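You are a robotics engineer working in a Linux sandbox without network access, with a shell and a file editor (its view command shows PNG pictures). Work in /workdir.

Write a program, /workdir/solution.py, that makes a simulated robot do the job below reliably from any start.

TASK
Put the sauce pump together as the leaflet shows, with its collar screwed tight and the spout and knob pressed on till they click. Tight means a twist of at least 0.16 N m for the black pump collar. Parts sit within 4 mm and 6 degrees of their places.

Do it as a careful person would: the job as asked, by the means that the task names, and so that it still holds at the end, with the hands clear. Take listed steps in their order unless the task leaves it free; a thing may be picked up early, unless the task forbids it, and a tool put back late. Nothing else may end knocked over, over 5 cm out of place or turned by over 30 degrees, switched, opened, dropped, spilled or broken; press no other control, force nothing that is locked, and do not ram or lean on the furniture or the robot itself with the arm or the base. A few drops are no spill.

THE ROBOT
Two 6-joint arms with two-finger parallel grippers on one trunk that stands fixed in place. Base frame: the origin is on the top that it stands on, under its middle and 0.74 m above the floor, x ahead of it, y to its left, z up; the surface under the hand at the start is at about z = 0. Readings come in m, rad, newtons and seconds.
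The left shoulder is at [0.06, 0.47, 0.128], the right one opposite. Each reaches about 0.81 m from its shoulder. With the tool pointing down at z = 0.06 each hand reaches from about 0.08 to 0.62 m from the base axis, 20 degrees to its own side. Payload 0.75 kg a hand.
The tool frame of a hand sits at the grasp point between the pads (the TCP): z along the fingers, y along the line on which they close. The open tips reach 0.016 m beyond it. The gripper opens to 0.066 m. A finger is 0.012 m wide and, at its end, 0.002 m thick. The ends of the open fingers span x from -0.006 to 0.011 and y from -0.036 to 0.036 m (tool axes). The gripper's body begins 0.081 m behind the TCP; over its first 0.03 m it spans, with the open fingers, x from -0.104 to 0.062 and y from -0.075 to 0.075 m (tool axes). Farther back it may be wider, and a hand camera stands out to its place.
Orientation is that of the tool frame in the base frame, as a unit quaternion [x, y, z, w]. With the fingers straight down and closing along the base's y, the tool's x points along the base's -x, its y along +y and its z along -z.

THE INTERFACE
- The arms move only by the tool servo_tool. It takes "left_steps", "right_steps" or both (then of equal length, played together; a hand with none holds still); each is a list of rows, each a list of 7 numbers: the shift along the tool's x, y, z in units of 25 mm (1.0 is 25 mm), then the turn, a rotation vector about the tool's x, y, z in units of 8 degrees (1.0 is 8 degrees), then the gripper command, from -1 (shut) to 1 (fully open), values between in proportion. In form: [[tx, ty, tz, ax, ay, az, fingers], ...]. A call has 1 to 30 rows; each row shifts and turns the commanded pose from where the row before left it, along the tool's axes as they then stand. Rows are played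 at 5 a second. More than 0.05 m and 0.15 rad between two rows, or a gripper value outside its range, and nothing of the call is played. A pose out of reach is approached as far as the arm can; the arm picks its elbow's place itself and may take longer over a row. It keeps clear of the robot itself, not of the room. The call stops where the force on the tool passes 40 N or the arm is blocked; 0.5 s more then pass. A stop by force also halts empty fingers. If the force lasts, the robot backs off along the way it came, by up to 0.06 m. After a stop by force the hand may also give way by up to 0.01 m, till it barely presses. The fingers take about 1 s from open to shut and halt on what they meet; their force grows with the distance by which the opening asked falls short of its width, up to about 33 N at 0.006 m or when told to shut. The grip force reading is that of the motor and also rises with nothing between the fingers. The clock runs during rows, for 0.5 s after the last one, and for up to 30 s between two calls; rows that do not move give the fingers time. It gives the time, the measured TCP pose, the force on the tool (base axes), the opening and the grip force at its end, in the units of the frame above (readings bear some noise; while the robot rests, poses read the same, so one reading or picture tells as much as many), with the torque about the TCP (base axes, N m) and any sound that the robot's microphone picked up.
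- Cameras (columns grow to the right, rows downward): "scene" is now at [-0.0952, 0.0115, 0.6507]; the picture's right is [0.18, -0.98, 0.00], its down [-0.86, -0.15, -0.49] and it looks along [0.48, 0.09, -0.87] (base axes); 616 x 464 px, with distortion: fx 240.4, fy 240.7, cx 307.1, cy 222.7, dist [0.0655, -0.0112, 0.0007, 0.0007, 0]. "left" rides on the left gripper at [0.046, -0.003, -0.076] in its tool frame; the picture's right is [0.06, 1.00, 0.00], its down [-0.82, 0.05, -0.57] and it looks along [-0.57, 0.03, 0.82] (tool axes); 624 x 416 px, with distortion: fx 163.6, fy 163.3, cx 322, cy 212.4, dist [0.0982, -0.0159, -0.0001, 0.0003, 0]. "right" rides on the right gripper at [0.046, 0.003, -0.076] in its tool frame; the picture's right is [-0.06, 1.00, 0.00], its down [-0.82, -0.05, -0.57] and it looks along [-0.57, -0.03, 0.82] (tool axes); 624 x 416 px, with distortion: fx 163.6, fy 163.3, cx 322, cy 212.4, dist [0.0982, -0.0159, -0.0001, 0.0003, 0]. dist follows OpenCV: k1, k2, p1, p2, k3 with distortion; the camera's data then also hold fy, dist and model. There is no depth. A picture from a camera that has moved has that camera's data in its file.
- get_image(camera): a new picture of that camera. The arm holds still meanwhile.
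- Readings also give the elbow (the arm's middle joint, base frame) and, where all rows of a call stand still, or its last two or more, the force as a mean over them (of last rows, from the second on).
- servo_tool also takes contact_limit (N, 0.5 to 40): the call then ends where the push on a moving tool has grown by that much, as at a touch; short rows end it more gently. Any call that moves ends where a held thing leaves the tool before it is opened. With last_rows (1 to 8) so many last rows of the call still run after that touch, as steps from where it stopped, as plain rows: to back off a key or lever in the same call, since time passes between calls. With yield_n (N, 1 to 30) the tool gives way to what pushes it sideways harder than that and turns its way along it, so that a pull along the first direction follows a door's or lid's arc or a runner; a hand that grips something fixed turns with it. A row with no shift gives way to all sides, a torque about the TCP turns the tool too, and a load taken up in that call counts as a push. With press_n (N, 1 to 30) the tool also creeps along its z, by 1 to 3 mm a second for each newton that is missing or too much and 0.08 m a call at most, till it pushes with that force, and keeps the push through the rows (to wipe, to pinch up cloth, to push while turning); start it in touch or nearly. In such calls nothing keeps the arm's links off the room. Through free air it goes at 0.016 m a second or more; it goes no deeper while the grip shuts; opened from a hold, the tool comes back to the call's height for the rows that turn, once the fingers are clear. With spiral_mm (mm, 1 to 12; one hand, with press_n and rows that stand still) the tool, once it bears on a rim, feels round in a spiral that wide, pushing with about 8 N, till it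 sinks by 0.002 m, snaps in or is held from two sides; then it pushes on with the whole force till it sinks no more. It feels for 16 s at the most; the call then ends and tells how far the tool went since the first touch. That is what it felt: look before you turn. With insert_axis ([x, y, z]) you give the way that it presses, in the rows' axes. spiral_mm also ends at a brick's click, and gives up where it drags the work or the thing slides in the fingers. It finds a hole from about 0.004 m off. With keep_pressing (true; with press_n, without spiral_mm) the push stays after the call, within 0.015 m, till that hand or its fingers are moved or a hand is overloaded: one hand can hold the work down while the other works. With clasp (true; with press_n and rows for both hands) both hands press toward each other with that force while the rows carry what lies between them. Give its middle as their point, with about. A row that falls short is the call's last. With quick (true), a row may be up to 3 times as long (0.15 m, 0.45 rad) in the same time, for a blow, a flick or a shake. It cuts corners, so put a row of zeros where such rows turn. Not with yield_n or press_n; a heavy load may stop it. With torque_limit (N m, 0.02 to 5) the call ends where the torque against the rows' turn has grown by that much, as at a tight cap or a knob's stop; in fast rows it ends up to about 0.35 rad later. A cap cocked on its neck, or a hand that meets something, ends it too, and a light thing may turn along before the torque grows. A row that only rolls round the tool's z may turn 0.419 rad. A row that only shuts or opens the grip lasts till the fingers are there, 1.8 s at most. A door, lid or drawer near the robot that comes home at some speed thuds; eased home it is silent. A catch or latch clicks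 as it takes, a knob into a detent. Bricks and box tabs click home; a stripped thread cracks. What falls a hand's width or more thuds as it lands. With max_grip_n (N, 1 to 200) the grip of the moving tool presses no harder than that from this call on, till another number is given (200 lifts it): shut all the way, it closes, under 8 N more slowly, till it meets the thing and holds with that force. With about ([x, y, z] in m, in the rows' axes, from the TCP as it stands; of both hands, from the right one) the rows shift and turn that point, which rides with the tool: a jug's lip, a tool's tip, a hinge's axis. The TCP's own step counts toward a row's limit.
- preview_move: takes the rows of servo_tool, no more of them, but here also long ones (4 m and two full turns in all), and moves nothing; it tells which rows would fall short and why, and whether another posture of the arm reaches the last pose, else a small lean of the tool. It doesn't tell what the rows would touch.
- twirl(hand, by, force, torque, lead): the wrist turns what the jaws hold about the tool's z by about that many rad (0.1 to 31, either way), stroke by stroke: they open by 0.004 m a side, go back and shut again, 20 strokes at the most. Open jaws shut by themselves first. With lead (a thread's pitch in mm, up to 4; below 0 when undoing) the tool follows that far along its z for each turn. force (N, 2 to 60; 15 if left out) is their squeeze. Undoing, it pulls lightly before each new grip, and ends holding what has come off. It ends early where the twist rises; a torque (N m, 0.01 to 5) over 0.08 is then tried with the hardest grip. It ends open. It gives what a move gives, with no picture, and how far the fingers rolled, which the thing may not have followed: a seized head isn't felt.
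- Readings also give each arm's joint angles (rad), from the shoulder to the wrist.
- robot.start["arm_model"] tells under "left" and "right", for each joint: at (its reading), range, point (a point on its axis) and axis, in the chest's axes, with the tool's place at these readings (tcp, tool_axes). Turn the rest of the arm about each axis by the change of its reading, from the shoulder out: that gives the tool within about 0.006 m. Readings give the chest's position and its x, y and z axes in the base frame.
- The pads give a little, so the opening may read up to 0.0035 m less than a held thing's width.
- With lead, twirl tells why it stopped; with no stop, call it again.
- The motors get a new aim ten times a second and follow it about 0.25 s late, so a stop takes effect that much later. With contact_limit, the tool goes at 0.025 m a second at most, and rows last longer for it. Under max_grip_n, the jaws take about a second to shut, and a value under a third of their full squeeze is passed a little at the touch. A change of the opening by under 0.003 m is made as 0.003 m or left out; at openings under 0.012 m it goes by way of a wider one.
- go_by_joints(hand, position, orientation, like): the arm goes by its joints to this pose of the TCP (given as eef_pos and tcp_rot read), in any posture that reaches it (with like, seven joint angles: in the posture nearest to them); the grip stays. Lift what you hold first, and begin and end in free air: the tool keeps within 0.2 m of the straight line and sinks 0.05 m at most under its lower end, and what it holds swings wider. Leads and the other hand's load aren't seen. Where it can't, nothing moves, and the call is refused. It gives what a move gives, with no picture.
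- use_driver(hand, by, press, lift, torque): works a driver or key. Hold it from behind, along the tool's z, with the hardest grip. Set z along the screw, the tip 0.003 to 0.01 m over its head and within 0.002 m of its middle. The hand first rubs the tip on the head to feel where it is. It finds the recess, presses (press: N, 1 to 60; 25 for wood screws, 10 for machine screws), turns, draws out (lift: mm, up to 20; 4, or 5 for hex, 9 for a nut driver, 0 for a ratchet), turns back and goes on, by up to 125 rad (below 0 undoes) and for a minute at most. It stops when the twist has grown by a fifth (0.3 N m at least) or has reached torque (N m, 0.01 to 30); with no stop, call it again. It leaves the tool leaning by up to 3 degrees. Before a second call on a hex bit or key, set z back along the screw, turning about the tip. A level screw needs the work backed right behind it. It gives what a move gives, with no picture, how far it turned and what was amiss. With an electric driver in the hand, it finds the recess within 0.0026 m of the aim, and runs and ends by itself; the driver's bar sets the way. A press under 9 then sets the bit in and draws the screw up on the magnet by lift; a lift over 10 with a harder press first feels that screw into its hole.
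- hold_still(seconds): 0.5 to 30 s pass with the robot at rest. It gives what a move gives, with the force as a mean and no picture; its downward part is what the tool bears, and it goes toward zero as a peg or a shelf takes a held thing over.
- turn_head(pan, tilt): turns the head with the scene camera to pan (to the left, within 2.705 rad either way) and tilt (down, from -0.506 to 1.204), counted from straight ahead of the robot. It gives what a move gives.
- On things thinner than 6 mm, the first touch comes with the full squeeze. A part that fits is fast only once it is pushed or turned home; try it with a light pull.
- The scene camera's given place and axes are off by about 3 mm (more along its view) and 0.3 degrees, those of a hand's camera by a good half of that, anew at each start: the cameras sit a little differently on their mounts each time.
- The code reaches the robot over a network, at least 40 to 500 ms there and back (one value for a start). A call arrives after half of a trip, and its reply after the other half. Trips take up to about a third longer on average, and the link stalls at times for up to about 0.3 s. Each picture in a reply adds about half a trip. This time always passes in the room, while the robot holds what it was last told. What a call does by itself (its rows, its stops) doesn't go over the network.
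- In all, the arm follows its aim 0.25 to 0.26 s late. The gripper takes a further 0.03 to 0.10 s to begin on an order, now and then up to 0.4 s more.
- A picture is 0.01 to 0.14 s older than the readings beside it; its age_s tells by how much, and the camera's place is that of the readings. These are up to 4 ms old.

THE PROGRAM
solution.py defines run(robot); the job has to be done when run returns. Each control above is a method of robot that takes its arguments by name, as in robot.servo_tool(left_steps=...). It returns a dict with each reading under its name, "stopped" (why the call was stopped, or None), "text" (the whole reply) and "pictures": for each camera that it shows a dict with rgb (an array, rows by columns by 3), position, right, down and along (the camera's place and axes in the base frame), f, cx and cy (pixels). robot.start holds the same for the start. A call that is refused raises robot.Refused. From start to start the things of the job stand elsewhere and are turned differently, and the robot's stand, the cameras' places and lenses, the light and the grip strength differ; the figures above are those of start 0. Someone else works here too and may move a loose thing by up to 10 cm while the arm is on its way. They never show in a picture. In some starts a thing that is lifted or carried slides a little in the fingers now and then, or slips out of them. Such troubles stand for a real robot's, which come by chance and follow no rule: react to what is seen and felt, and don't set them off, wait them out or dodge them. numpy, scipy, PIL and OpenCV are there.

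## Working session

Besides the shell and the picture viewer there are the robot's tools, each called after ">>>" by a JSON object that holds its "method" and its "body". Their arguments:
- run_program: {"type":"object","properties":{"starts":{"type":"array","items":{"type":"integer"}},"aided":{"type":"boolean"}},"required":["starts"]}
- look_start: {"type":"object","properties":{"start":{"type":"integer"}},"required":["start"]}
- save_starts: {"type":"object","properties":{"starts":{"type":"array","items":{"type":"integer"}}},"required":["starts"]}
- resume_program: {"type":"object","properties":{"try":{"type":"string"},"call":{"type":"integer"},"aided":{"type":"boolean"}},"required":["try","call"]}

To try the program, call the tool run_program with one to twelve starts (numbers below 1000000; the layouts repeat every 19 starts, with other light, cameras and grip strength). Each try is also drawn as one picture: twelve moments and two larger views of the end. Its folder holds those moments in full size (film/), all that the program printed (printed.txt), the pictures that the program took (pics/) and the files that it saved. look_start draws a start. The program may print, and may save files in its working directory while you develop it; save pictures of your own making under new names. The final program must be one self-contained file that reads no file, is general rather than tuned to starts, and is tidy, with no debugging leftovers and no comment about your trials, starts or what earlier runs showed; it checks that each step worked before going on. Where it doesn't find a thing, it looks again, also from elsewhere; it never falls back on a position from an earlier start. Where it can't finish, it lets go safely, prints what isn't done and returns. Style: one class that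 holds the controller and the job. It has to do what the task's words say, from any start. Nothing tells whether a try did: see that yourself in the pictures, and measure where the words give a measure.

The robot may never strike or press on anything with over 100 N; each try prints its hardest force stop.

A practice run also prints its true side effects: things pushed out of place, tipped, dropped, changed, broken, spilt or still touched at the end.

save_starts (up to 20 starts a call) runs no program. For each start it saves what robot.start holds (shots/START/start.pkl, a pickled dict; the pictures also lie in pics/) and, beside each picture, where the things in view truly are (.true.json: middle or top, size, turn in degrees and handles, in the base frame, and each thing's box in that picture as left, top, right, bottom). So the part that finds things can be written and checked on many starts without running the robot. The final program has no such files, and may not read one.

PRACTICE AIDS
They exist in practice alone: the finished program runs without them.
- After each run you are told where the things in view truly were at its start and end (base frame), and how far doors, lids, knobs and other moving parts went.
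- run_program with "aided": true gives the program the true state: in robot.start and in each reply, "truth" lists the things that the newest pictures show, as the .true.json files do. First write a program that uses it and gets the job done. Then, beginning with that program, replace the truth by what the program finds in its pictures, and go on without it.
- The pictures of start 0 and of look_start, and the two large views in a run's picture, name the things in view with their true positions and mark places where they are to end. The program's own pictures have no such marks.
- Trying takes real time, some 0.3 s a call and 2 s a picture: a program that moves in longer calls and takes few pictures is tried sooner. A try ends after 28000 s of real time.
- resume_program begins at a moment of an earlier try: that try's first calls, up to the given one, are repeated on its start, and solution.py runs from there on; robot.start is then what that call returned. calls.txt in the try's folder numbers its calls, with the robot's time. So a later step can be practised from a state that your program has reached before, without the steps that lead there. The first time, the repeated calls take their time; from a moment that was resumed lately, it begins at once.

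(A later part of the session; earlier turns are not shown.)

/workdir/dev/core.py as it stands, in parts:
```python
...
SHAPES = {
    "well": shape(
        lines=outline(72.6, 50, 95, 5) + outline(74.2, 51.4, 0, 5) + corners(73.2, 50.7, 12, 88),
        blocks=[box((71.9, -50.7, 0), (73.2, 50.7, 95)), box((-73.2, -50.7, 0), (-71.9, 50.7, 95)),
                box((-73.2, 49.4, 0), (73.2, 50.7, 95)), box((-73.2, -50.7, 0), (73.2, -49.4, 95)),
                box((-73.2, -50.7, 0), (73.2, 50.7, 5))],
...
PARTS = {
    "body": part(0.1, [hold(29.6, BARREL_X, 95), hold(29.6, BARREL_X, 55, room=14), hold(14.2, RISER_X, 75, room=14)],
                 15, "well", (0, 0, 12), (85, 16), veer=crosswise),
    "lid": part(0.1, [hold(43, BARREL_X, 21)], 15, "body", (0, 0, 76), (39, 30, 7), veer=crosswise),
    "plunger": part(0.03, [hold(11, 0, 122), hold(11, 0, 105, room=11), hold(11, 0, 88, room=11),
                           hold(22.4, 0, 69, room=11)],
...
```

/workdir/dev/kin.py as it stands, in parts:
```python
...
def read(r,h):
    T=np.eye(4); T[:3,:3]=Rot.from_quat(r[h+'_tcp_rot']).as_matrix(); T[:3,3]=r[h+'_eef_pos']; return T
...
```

>>> {"method": "run_program", "body": {"starts": [140,141,142,143,144,145,146,147,148,149,150,151]}}

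```text
start 140: the program ran to its end; ended at 854 s after 467 calls; force stops 0; side effects: none; picture: runs/061_start140/film.png
truly, at the start (base frame, m): steel sauce well middle [0.385, -0.052, 0.048], turned -90.0 degrees; pump body middle [0.372, 0.229, 0.057], turned 61.0 degrees; pump lid middle [0.199, 0.21, 0.012], turned 129.0 degrees; pump plunger middle [0.424, -0.227, 0.078], turned -68.0 degrees; black pump collar middle [0.208, -0.184, 0.01], turned 14.0 degrees; pump spout middle [0.456, -0.308, 0.05], turned -68.0 degrees; red pump knob middle [0.249, -0.103, 0.014], turned -169.0 degrees; pump parts holder middle [0.435, -0.255, 0.026], turned -68.0 degrees; leaflet middle [0.605, 0.025, 0.133], turned -90.0 degrees
truly, at the end (base frame, m): steel sauce well middle [0.385, -0.052, 0.048], turned -90.0 degrees; pump body middle [0.385, -0.051, 0.069], turned 89.0 degrees; pump lid middle [0.386, -0.052, 0.1], turned 89.0 degrees; pump plunger middle [0.384, -0.082, 0.098], turned -63.0 degrees; black pump collar middle [0.384, -0.082, 0.122], turned -18.0 degrees; pump spout middle [0.389, 0.017, 0.128], turned 85.0 degrees; red pump knob middle [0.384, -0.082, 0.172], turned -160.0 degrees; pump parts holder middle [0.435, -0.255, 0.026], turned -68.0 degrees
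The pump is assembled.

start 141: the program ran to its end; ended at 1055 s after 485 calls; force stops 0; side effects: none; picture: runs/061_start141/film.png
truly, at the start (base frame, m): steel sauce well middle [0.214, -0.018, 0.048], turned 41.0 degrees; pump body middle [0.413, 0.071, 0.057], turned -82.0 degrees; pump lid middle [0.176, 0.15, 0.012], turned -6.0 degrees; pump plunger middle [0.426, -0.099, 0.078], turned -107.0 degrees; black pump collar middle [0.405, -0.364, 0.01], turned 154.0 degrees; pump spout middle [0.4, -0.182, 0.05], turned -107.0 degrees; red pump knob middle [0.15, -0.249, 0.014], turned -78.0 degrees; pump parts holder middle [0.417, -0.127, 0.026], turned -107.0 degrees; leaflet middle [0.603, -0.061, 0.133], turned -86.0 degrees
truly, at the end (base frame, m): steel sauce well middle [0.214, -0.017, 0.048], turned 41.0 degrees; pump body middle [0.215, -0.016, 0.069], turned 40.0 degrees; pump lid middle [0.214, -0.016, 0.1], turned 41.0 degrees; pump plunger middle [0.192, -0.036, 0.098], turned -79.0 degrees; black pump collar middle [0.191, -0.036, 0.122], turned 165.0 degrees; pump spout middle [0.268, 0.027, 0.128], turned 39.0 degrees; red pump knob middle [0.192, -0.036, 0.172], turned -142.0 degrees
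Setback: the collar is not where it was expected
The pump is assembled.

start 142: the program ran to its end; ended at 1122 s after 514 calls; force stops 0; side effects: none; picture: runs/061_start142/film.png
truly, at the start (base frame, m): steel sauce well middle [0.069, -0.277, 0.048], turned -1.0 degrees; pump body middle [-0.05, -0.223, 0.057], turned -98.0 degrees; pump lid middle [0.323, -0.109, 0.012], turned 78.0 degrees; pump plunger middle [0.127, 0.171, 0.078], turned 72.0 degrees; black pump collar middle [0.026, 0.162, 0.01], turned -154.0 degrees; pump spout middle [0.155, 0.254, 0.05], turned 72.0 degrees; red pump knob middle [0.207, -0.025, 0.014], turned 32.0 degrees; pump parts holder middle [0.137, 0.199, 0.026], turned 72.0 degrees
truly, at the end (base frame, m): steel sauce well middle [0.069, -0.277, 0.048], turned -2.0 degrees; pump body middle [0.07, -0.277, 0.069], turned 179.0 degrees; pump lid middle [0.07, -0.276, 0.1], turned 178.0 degrees; pump plunger middle [0.101, -0.277, 0.098], turned 59.0 degrees; black pump collar middle [0.101, -0.278, 0.122], turned 132.0 degrees; pump spout middle [0.002, -0.276, 0.128], turned 179.0 degrees; red pump knob middle [0.101, -0.277, 0.172], turned 37.0 degrees
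Setback: the lid is not where it was expected
The pump is assembled.

start 143: the program ran to its end; ended at 1031 s after 506 calls; force stops 0; side effects: none; picture: runs/061_start143/film.png
truly, at the start (base frame, m): steel sauce well middle [0.434, 0.018, 0.048], turned -151.0 degrees; pump body middle [0.25, 0.077, 0.057], turned 55.0 degrees; pump lid middle [0.404, 0.236, 0.012], turned -14.0 degrees; pump plunger middle [0.436, -0.138, 0.078], turned -69.0 degrees; black pump collar middle [0.297, -0.022, 0.01], turned -122.0 degrees; pump spout middle [0.468, -0.219, 0.05], turned -69.0 degrees; red pump knob middle [0.414, -0.32, 0.014], turned 160.0 degrees; pump parts holder middle [0.447, -0.166, 0.026], turned -69.0 degrees; leaflet middle [0.647, 0.057, 0.133], turned -88.0 degrees
truly, at the end (base frame, m): steel sauce well middle [0.434, 0.018, 0.048], turned -151.0 degrees; pump body middle [0.433, 0.017, 0.069], turned 27.0 degrees; pump lid middle [0.433, 0.017, 0.1], turned 28.0 degrees; pump plunger middle [0.406, 0.004, 0.098], turned -66.0 degrees; black pump collar middle [0.406, 0.003, 0.122], turned 104.0 degrees; pump spout middle [0.494, 0.049, 0.128], turned 27.0 degrees; red pump knob middle [0.406, 0.004, 0.172], turned 33.0 degrees
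Setback: the knob has slipped out of the fingers
The pump is assembled.

start 144: the program ran to its end; ended at 823 s after 463 calls; force stops 0; side effects: none; picture: runs/061_start144/film.png
truly, at the start (base frame, m): steel sauce well middle [0.389, 0.021, 0.048], turned -30.0 degrees; pump body middle [0.463, 0.316, 0.057], turned 174.0 degrees; pump lid middle [0.244, 0.268, 0.012], turned -41.0 degrees; pump plunger middle [0.36, -0.169, 0.078], turned -96.0 degrees; black pump collar middle [0.431, 0.232, 0.01], turned 140.0 degrees; pump spout middle [0.351, -0.255, 0.05], turned -96.0 degrees; red pump knob middle [0.241, -0.116, 0.014], turned -59.0 degrees; pump parts holder middle [0.357, -0.198, 0.026], turned -96.0 degrees; leaflet middle [0.65, 0.064, 0.133], turned -93.0 degrees
truly, at the end (base frame, m): steel sauce well middle [0.389, 0.021, 0.048], turned -30.0 degrees; pump body middle [0.39, 0.02, 0.069], turned -31.0 degrees; pump lid middle [0.39, 0.02, 0.1], turned -31.0 degrees; pump plunger middle [0.363, 0.036, 0.098], turned -71.0 degrees; black pump collar middle [0.364, 0.036, 0.122], turned 114.0 degrees; pump spout middle [0.448, -0.016, 0.128], turned -31.0 degrees; red pump knob middle [0.363, 0.036, 0.172], turned -30.0 degrees; pump parts holder middle [0.358, -0.198, 0.026], turned -96.0 degrees
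The pump is assembled.

start 145: the program ran to its end; ended at 784 s after 463 calls; force stops 0; side effects: none; picture: runs/061_start145/film.png
truly, at the start (base frame, m): steel sauce well middle [0.314, 0.105, 0.048], turned 74.0 degrees; pump body middle [0.463, 0.215, 0.057], turned -74.0 degrees; pump lid middle [0.267, 0.344, 0.012], turned 110.0 degrees; pump plunger middle [0.326, -0.087, 0.078], turned -71.0 degrees; black pump collar middle [0.239, -0.24, 0.01], turned 114.0 degrees; pump spout middle [0.354, -0.169, 0.05], turned -71.0 degrees; red pump knob middle [0.129, 0.036, 0.014], turned 146.0 degrees; pump parts holder middle [0.336, -0.115, 0.026], turned -71.0 degrees; leaflet middle [0.624, 0.035, 0.133], turned -89.0 degrees
truly, at the end (base frame, m): steel sauce well middle [0.314, 0.105, 0.048], turned 74.0 degrees; pump body middle [0.316, 0.104, 0.069], turned -106.0 degrees; pump lid middle [0.315, 0.104, 0.1], turned -107.0 degrees; pump plunger middle [0.325, 0.134, 0.098], turned -61.0 degrees; black pump collar middle [0.325, 0.134, 0.122], turned -118.0 degrees; pump spout middle [0.296, 0.039, 0.128], turned -108.0 degrees; red pump knob middle [0.325, 0.134, 0.172], turned -174.0 degrees
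Setback: the plunger has slid too far in the fingers
The pump is assembled.

start 146: the program ran to its end; ended at 902 s after 495 calls; force stops 0; side effects: none; picture: runs/061_start146/film.png
truly, at the start (base frame, m): steel sauce well middle [0.208, 0.078, 0.048], turned -17.0 degrees; pump body middle [0.363, 0.017, 0.057], turned -89.0 degrees; pump lid middle [0.327, 0.342, 0.012], turned -101.0 degrees; pump plunger middle [0.487, -0.132, 0.078], turned -87.0 degrees; black pump collar middle [0.339, -0.24, 0.01], turned 165.0 degrees; pump spout middle [0.492, -0.22, 0.05], turned -87.0 degrees; red pump knob middle [0.167, -0.188, 0.014], turned 48.0 degrees; pump parts holder middle [0.489, -0.162, 0.026], turned -87.0 degrees; leaflet middle [0.59, 0.192, 0.133], turned -89.0 degrees
truly, at the end (base frame, m): steel sauce well middle [0.208, 0.078, 0.048], turned -17.0 degrees; pump body middle [0.208, 0.078, 0.069], turned 162.0 degrees; pump lid middle [0.208, 0.079, 0.1], turned 163.0 degrees; pump plunger middle [0.238, 0.068, 0.098], turned -40.0 degrees; black pump collar middle [0.237, 0.068, 0.122], turned 139.0 degrees; pump spout middle [0.143, 0.098, 0.128], turned 163.0 degrees; red pump knob middle [0.238, 0.068, 0.172], turned 63.0 degrees
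Setback: the body has slid too far in the fingers
Setback: the lid has slipped out of the fingers
The pump is assembled.

start 147: the program ran to its end; ended at 987 s after 456 calls; force stops 0; side effects: none; picture: runs/061_start147/film.png
truly, at the start (base frame, m): steel sauce well middle [0.217, -0.046, 0.048], turned -67.0 degrees; pump body middle [0.381, 0.079, 0.057], turned 50.0 degrees; pump lid middle [0.224, 0.238, 0.012], turned -89.0 degrees; pump plunger middle [0.443, -0.056, 0.078], turned -72.0 degrees; black pump collar middle [0.356, -0.248, 0.01], turned 152.0 degrees; pump spout middle [0.47, -0.139, 0.05], turned -72.0 degrees; red pump knob middle [0.131, -0.21, 0.014], turned -167.0 degrees; pump parts holder middle [0.452, -0.085, 0.026], turned -72.0 degrees; red scrap tray middle [0.415, 1.03, 0.016], turned -90.0 degrees
truly, at the end (base frame, m): steel sauce well middle [0.217, -0.046, 0.048], turned -67.0 degrees; pump body middle [0.217, -0.044, 0.069], turned -68.0 degrees; pump lid middle [0.217, -0.045, 0.1], turned -68.0 degrees; pump plunger middle [0.206, -0.016, 0.098], turned -54.0 degrees; black pump collar middle [0.205, -0.016, 0.122], turned 180.0 degrees; pump spout middle [0.242, -0.108, 0.128], turned -68.0 degrees; red pump knob middle [0.206, -0.016, 0.172], turned -152.0 degrees
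The pump is assembled.

start 148: the program ran to its end; ended at 811 s after 456 calls; force stops 0; side effects: none; picture: runs/061_start148/film.png
truly, at the start (base frame, m): steel sauce well middle [0.343, 0.003, 0.048], turned -6.0 degrees; pump body middle [0.429, 0.286, 0.057], turned -41.0 degrees; pump lid middle [0.18, 0.168, 0.012], turned -165.0 degrees; pump plunger middle [0.296, -0.253, 0.078], turned -79.0 degrees; black pump collar middle [0.256, -0.126, 0.01], turned 159.0 degrees; pump spout middle [0.313, -0.339, 0.05], turned -79.0 degrees; red pump knob middle [0.325, -0.145, 0.014], turned -10.0 degrees; pump parts holder middle [0.302, -0.283, 0.026], turned -79.0 degrees; leaflet middle [0.602, -0.019, 0.133], turned -103.0 degrees
truly, at the end (base frame, m): steel sauce well middle [0.343, 0.002, 0.048], turned -6.0 degrees; pump body middle [0.343, 0.003, 0.069], turned -7.0 degrees; pump lid middle [0.343, 0.003, 0.1], turned -6.0 degrees; pump plunger middle [0.312, 0.007, 0.098], turned -69.0 degrees; black pump collar middle [0.312, 0.006, 0.122], turned 159.0 degrees; pump spout middle [0.411, -0.005, 0.128], turned -7.0 degrees; red pump knob middle [0.312, 0.007, 0.172], turned -20.0 degrees; pump parts holder middle [0.302, -0.284, 0.026], turned -79.0 degrees
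The pump is assembled.

start 149: the program ran to its end; ended at 788 s after 454 calls; force stops 0; side effects: none; picture: runs/061_start149/film.png
truly, at the start (base frame, m): steel sauce well middle [0.266, -0.025, 0.048], turned -45.0 degrees; pump body middle [0.386, 0.163, 0.057], turned -35.0 degrees; pump lid middle [0.152, 0.198, 0.012], turned -81.0 degrees; pump plunger middle [0.361, -0.298, 0.078], turned -80.0 degrees; black pump collar middle [0.26, -0.184, 0.01], turned -35.0 degrees; pump spout middle [0.376, -0.384, 0.05], turned -80.0 degrees; red pump knob middle [0.348, -0.198, 0.014], turned -116.0 degrees; pump parts holder middle [0.366, -0.327, 0.026], turned -80.0 degrees; leaflet middle [0.575, -0.175, 0.133], turned -88.0 degrees
truly, at the end (base frame, m): steel sauce well middle [0.266, -0.025, 0.048], turned -46.0 degrees; pump body middle [0.266, -0.026, 0.069], turned -46.0 degrees; pump lid middle [0.266, -0.026, 0.1], turned -46.0 degrees; pump plunger middle [0.245, -0.004, 0.098], turned -30.0 degrees; black pump collar middle [0.244, -0.004, 0.122], turned 17.0 degrees; pump spout middle [0.314, -0.075, 0.128], turned -46.0 degrees; red pump knob middle [0.245, -0.004, 0.172], turned -138.0 degrees; pump parts holder middle [0.366, -0.327, 0.026], turned -81.0 degrees
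The pump is assembled.

start 150: the program ran to its end; ended at 748 s after 454 calls; force stops 0; side effects: none; picture: runs/061_start150/film.png
truly, at the start (base frame, m): steel sauce well middle [0.312, 0.019, 0.048], turned 129.0 degrees; pump body middle [0.432, 0.195, 0.057], turned 94.0 degrees; pump lid middle [0.236, 0.253, 0.012], turned -110.0 degrees; pump plunger middle [0.46, -0.119, 0.078], turned -82.0 degrees; black pump collar middle [0.306, -0.254, 0.01], turned 140.0 degrees; pump spout middle [0.472, -0.205, 0.05], turned -82.0 degrees; red pump knob middle [0.174, -0.007, 0.014], turned -28.0 degrees; pump parts holder middle [0.464, -0.148, 0.026], turned -82.0 degrees; leaflet middle [0.644, -0.066, 0.133], turned -97.0 degrees; end fork middle [0.23, -1.038, 0.016], turned -90.0 degrees
truly, at the end (base frame, m): steel sauce well middle [0.312, 0.019, 0.048], turned 129.0 degrees; pump body middle [0.312, 0.019, 0.069], turned -52.0 degrees; pump lid middle [0.311, 0.019, 0.1], turned -51.0 degrees; pump plunger middle [0.292, 0.044, 0.098], turned -53.0 degrees; black pump collar middle [0.293, 0.044, 0.122], turned 142.0 degrees; pump spout middle [0.354, -0.035, 0.128], turned -52.0 degrees; red pump knob middle [0.292, 0.044, 0.172], turned -27.0 degrees
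The pump is assembled.

start 151: the program ran to its end; ended at 1480 s after 657 calls; force stops 0; side effects: none; picture: runs/061_start151/film.png
truly, at the start (base frame, m): steel sauce well middle [0.255, -0.006, 0.048], turned -95.0 degrees; pump body middle [0.4, 0.258, 0.057], turned 86.0 degrees; pump lid middle [0.209, 0.231, 0.012], turned 51.0 degrees; pump plunger middle [0.365, -0.19, 0.078], turned -100.0 degrees; black pump collar middle [0.358, -0.05, 0.01], turned 83.0 degrees; pump spout middle [0.35, -0.276, 0.05], turned -100.0 degrees; red pump knob middle [0.47, -0.361, 0.014], turned -20.0 degrees; pump parts holder middle [0.36, -0.219, 0.026], turned -100.0 degrees; leaflet middle [0.597, -0.038, 0.133], turned -87.0 degrees
truly, at the end (base frame, m): steel sauce well middle [0.255, -0.006, 0.048], turned -95.0 degrees; pump body middle [0.255, -0.007, 0.069], turned 83.0 degrees; pump lid middle [0.254, -0.007, 0.1], turned 85.0 degrees; pump plunger middle [0.251, -0.038, 0.098], turned -79.0 degrees; black pump collar middle [0.251, -0.037, 0.122], turned -149.0 degrees; pump spout middle [0.262, 0.061, 0.128], turned 84.0 degrees; red pump knob middle [0.251, -0.038, 0.172], turned 53.0 degrees; pump parts holder middle [0.36, -0.217, 0.026], turned -101.0 degrees
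Setback: the body has slid too far in the fingers
Setback: the spout has slipped out of the fingers
Setback: the spout has slipped out of the fingers
Setback: the knob is not where it was expected
The pump is assembled.
```

```bash
cd /workdir && cmp solution.py dev/solution_060.py && echo same && cp solution.py dev/solution_24tries.py && python3 - <<'E'
exec(open('/workdir/dev/core.py').read())
for n in PARTS: m=SHAPES[n]; print(n,round(m.radius,4),m.period,'yaw limit seated %.1f'%np.degrees(0.004*1.5/m.radius),'lower %.1f'%np.degrees(0.003*1.5/m.radius))
E
grep -h "on body spout" runs/058*/log.txt runs/059*/log.txt | awk '{print $(NF-1)}' | sort | uniq -c; for f in runs/058*/log.txt runs/059*/log.txt runs/04[2-5]*/log.txt; do echo $f $(grep -c "^ *[0-9]* *[0-9]* *pick spout" $f) $(grep "look .*spout(" $f | tail -1 | grep -o "spout(.*)") $(grep "on body spout" $f | tail -1| grep -o "\[.*\]"); done | cut -c6-
```

```text
same
body 0.055 6.283185307179586 yaw limit seated 6.2 lower 4.7
lid 0.0957 6.283185307179586 yaw limit seated 3.6 lower 2.7
plunger 0.0112 0.0 yaw limit seated 30.7 lower 23.0
collar 0.0203 0.0 yaw limit seated 16.9 lower 12.7
spout 0.0841 6.283185307179586 yaw limit seated 4.1 lower 3.1
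knob 0.0192 0.0 yaw limit seated 17.9 lower 13.4
     18 y-0
     14 y-1
      3 y-2
      5 y0
      6 y1
058_start116/log.txt 1 spout(1.1 -1.4 -0.5 -0.5 0.8) [31.1 -1.3 102.3 y-1 l0.8]
058_start117/log.txt 1 spout(0.1 -0.4 0.2 -0.1 0.6) [30.9 0.2 102.3 y-1 l1.0]
058_start118/log.txt 1 spout(-0.2 0.5 0.9 0.4 0.6) [31.4 -0.7 101.7 y-1 l0.7]
058_start119/log.txt 1 spout(-0.1 -0.3 0.5 0.0 0.5) [31.2 -0.1 101.5 y-0 l0.9]
058_start120/log.txt 1 spout(-0.3 1.4 0.9 0.1 0.2) [31.5 0.8 101.6 y-1 l0.5]
058_start121/log.txt 1 spout(0.1 0.5 -0.1 -0.6 0.8) [31.9 1.4 102.4 y-0 l0.2]
058_start122/log.txt 1 spout(0.1 0.1 1.2 -0.6 1.6) [31.1 -1.0 101.9 y-1 l1.6]
058_start123/log.txt 2 spout(1.7 1.6 0.8 -0.5 0.2) [30.8 -0.4 101.4 y-0 l0.8]
058_start124/log.txt 1 spout(0.9 -0.3 -0.2 0.0 0.3) [30.9 -0.2 102.2 y-0 l0.3]
058_start125/log.txt 1 spout(-0.1 -0.8 -0.0 -0.4 0.3) [31.7 -0.4 101.8 y0 l0.6]
058_start126/log.txt 1 spout(-0.2 0.7 0.7 -0.3 0.0) [30.9 -0.9 102.0 y1 l0.3]
058_start127/log.txt 1 spout(0.2 -0.7 0.0 -0.2 0.5) [32.6 0.3 100.7 y-2 l0.7]
059_start104/log.txt 2 spout(0.5 -0.4 0.3 0.5 1.0) [31.4 -1.1 101.7 y-0 l0.8]
059_start107/log.txt 1 spout(-1.0 0.3 1.1 0.0 0.5) [31.7 1.2 101.8 y0 l0.8]
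059_start119/log.txt 5 spout(0.6 -1.0 0.6 0.4 0.3) [31.3 0.1 101.4 y1 l0.2]
059_start123/log.txt 3 spout(0.2 -0.2 1.0 -0.4 0.6) [31.5 -0.4 101.6 y-0 l0.6]
042_start0/log.txt 4 spout(1.1 -0.8 1.4 0.1 0.9) [30.3 -1.0 102.4 y-0 l0.8]
042_start10/log.txt 9 spout(4.3 0.3 -4.9 0.6 0.1)
042_start17/log.txt 1 spout(0.8 0.7 0.9 0.4 -0.4)
042_start3/log.txt 12 spout(0.2 0.6 0.3 -0.5 0.6) [31.3 0.3 101.3 y1 l0.4]
042_start7/log.txt 5 spout(-1.9 -1.1 -12.9 1.7 -3.4)
042_start8/log.txt 9 spout(0.5 -0.6 0.4 -0.6 0.7) [31.4 0.5 102.0 y-1 l1.2]
043_start1/log.txt 6 spout(0.1 -0.7 1.3 -0.0 0.3) [30.2 0.3 101.4 y1 l0.1]
043_start10/log.txt 8 spout(0.5 1.1 -0.2 -0.1 0.6) [30.6 -0.5 102.0 y-1 l1.0]
043_start17/log.txt 8 spout(0.0 -1.1 1.6 -0.2 0.6) [31.1 -0.4 101.9 y-1 l0.6]
043_start2/log.txt 5 spout(-0.1 0.3 0.5 -0.8 0.5) [31.0 0.0 102.0 y-1 l0.4]
043_start5/log.txt 11 spout(0.5 1.2 0.9 0.5 0.5) [30.7 -0.2 101.3 y-1 l0.6]
043_start7/log.txt 2 spout(-1.4 -0.6 -2.3 -39.7 -0.2)
044_start11/log.txt 3 spout(0.1 0.7 0.6 0.4 0.1) [30.5 0.1 101.9 y-1 l0.1]
044_start12/log.txt 3 spout(0.9 0.7 -0.2 -0.1 -0.6)
044_start13/log.txt 0
044_start4/log.txt 2 spout(0.8 -0.1 1.6 -0.7 0.7) [31.1 -1.5 101.4 y1 l0.3]
044_start6/log.txt 0
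044_start9/log.txt 0
045_start12/log.txt 4 spout(-0.5 -0.5 0.9 -0.4 0.5) [31.4 -0.5 102.2 y0 l0.5]
045_start13/log.txt 0
045_start9/log.txt 0
```

View /workdir/runs/061_start140/film.png

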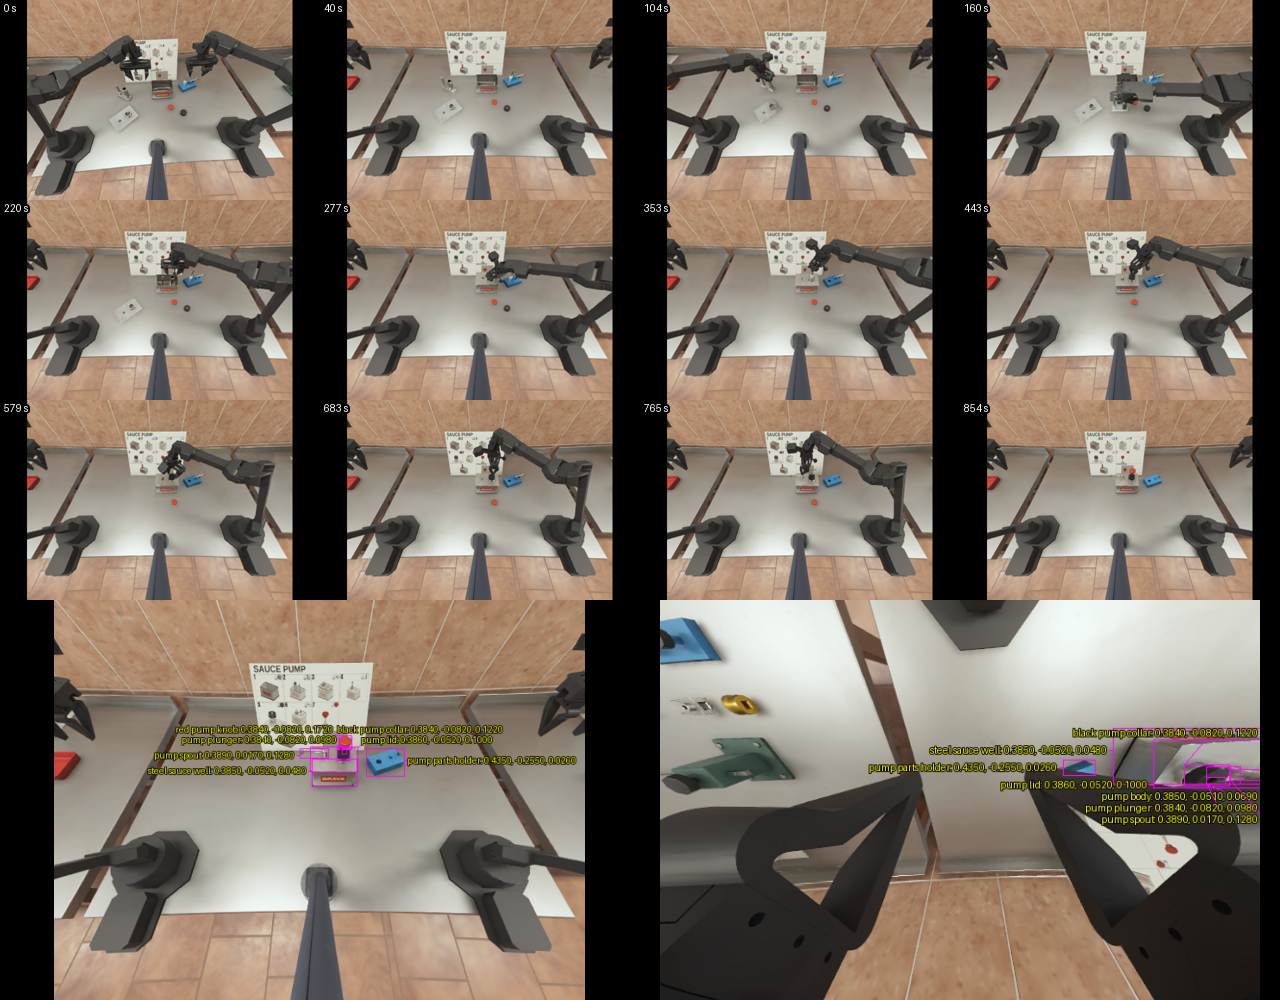

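```bash
cd /workdir && cmp solution.py runs/061_start151/solution.py && cmp solution.py runs/060_start128/solution.py && echo "same file as tried"; python3 -c "import ast;ast.parse(open('solution.py').read())"; awk 'length>120' solution.py | wc -l; grep -n "^class \|^def run\|print(" solution.py; grep -niE "open\(|pickle|truth|debug|todo|trial|start [0-9]|imwrite|sleep" solution.py; echo ---; cat runs/06[01]_start*/printed.txt | sort | uniq -c; grep -l "slipped out" runs/06[01]_start*/printed.txt
```

```text
same file as tried
0
643:class Trouble(Exception):
647:class PumpFitter:
2014:            print("Setback:", trouble)
2029:        print("Not done: " + ", ".join(left) if left else "The pump is assembled.")
2032:def run(robot):
---
      2 Setback: the body has slid too far in the fingers
      1 Setback: the collar is not where it was expected
      1 Setback: the knob has slipped out of the fingers
      2 Setback: the knob is not where it was expected
      1 Setback: the knob lies too far from where its grasp was planned
      1 Setback: the lid has slipped out of the fingers
      1 Setback: the lid is not where it was expected
      1 Setback: the plunger has slid too far in the fingers
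      2 Setback: the spout has slipped out of the fingers
     24 The pump is assembled.
runs/061_start143/printed.txt
runs/061_start146/printed.txt
runs/061_start151/printed.txt
```

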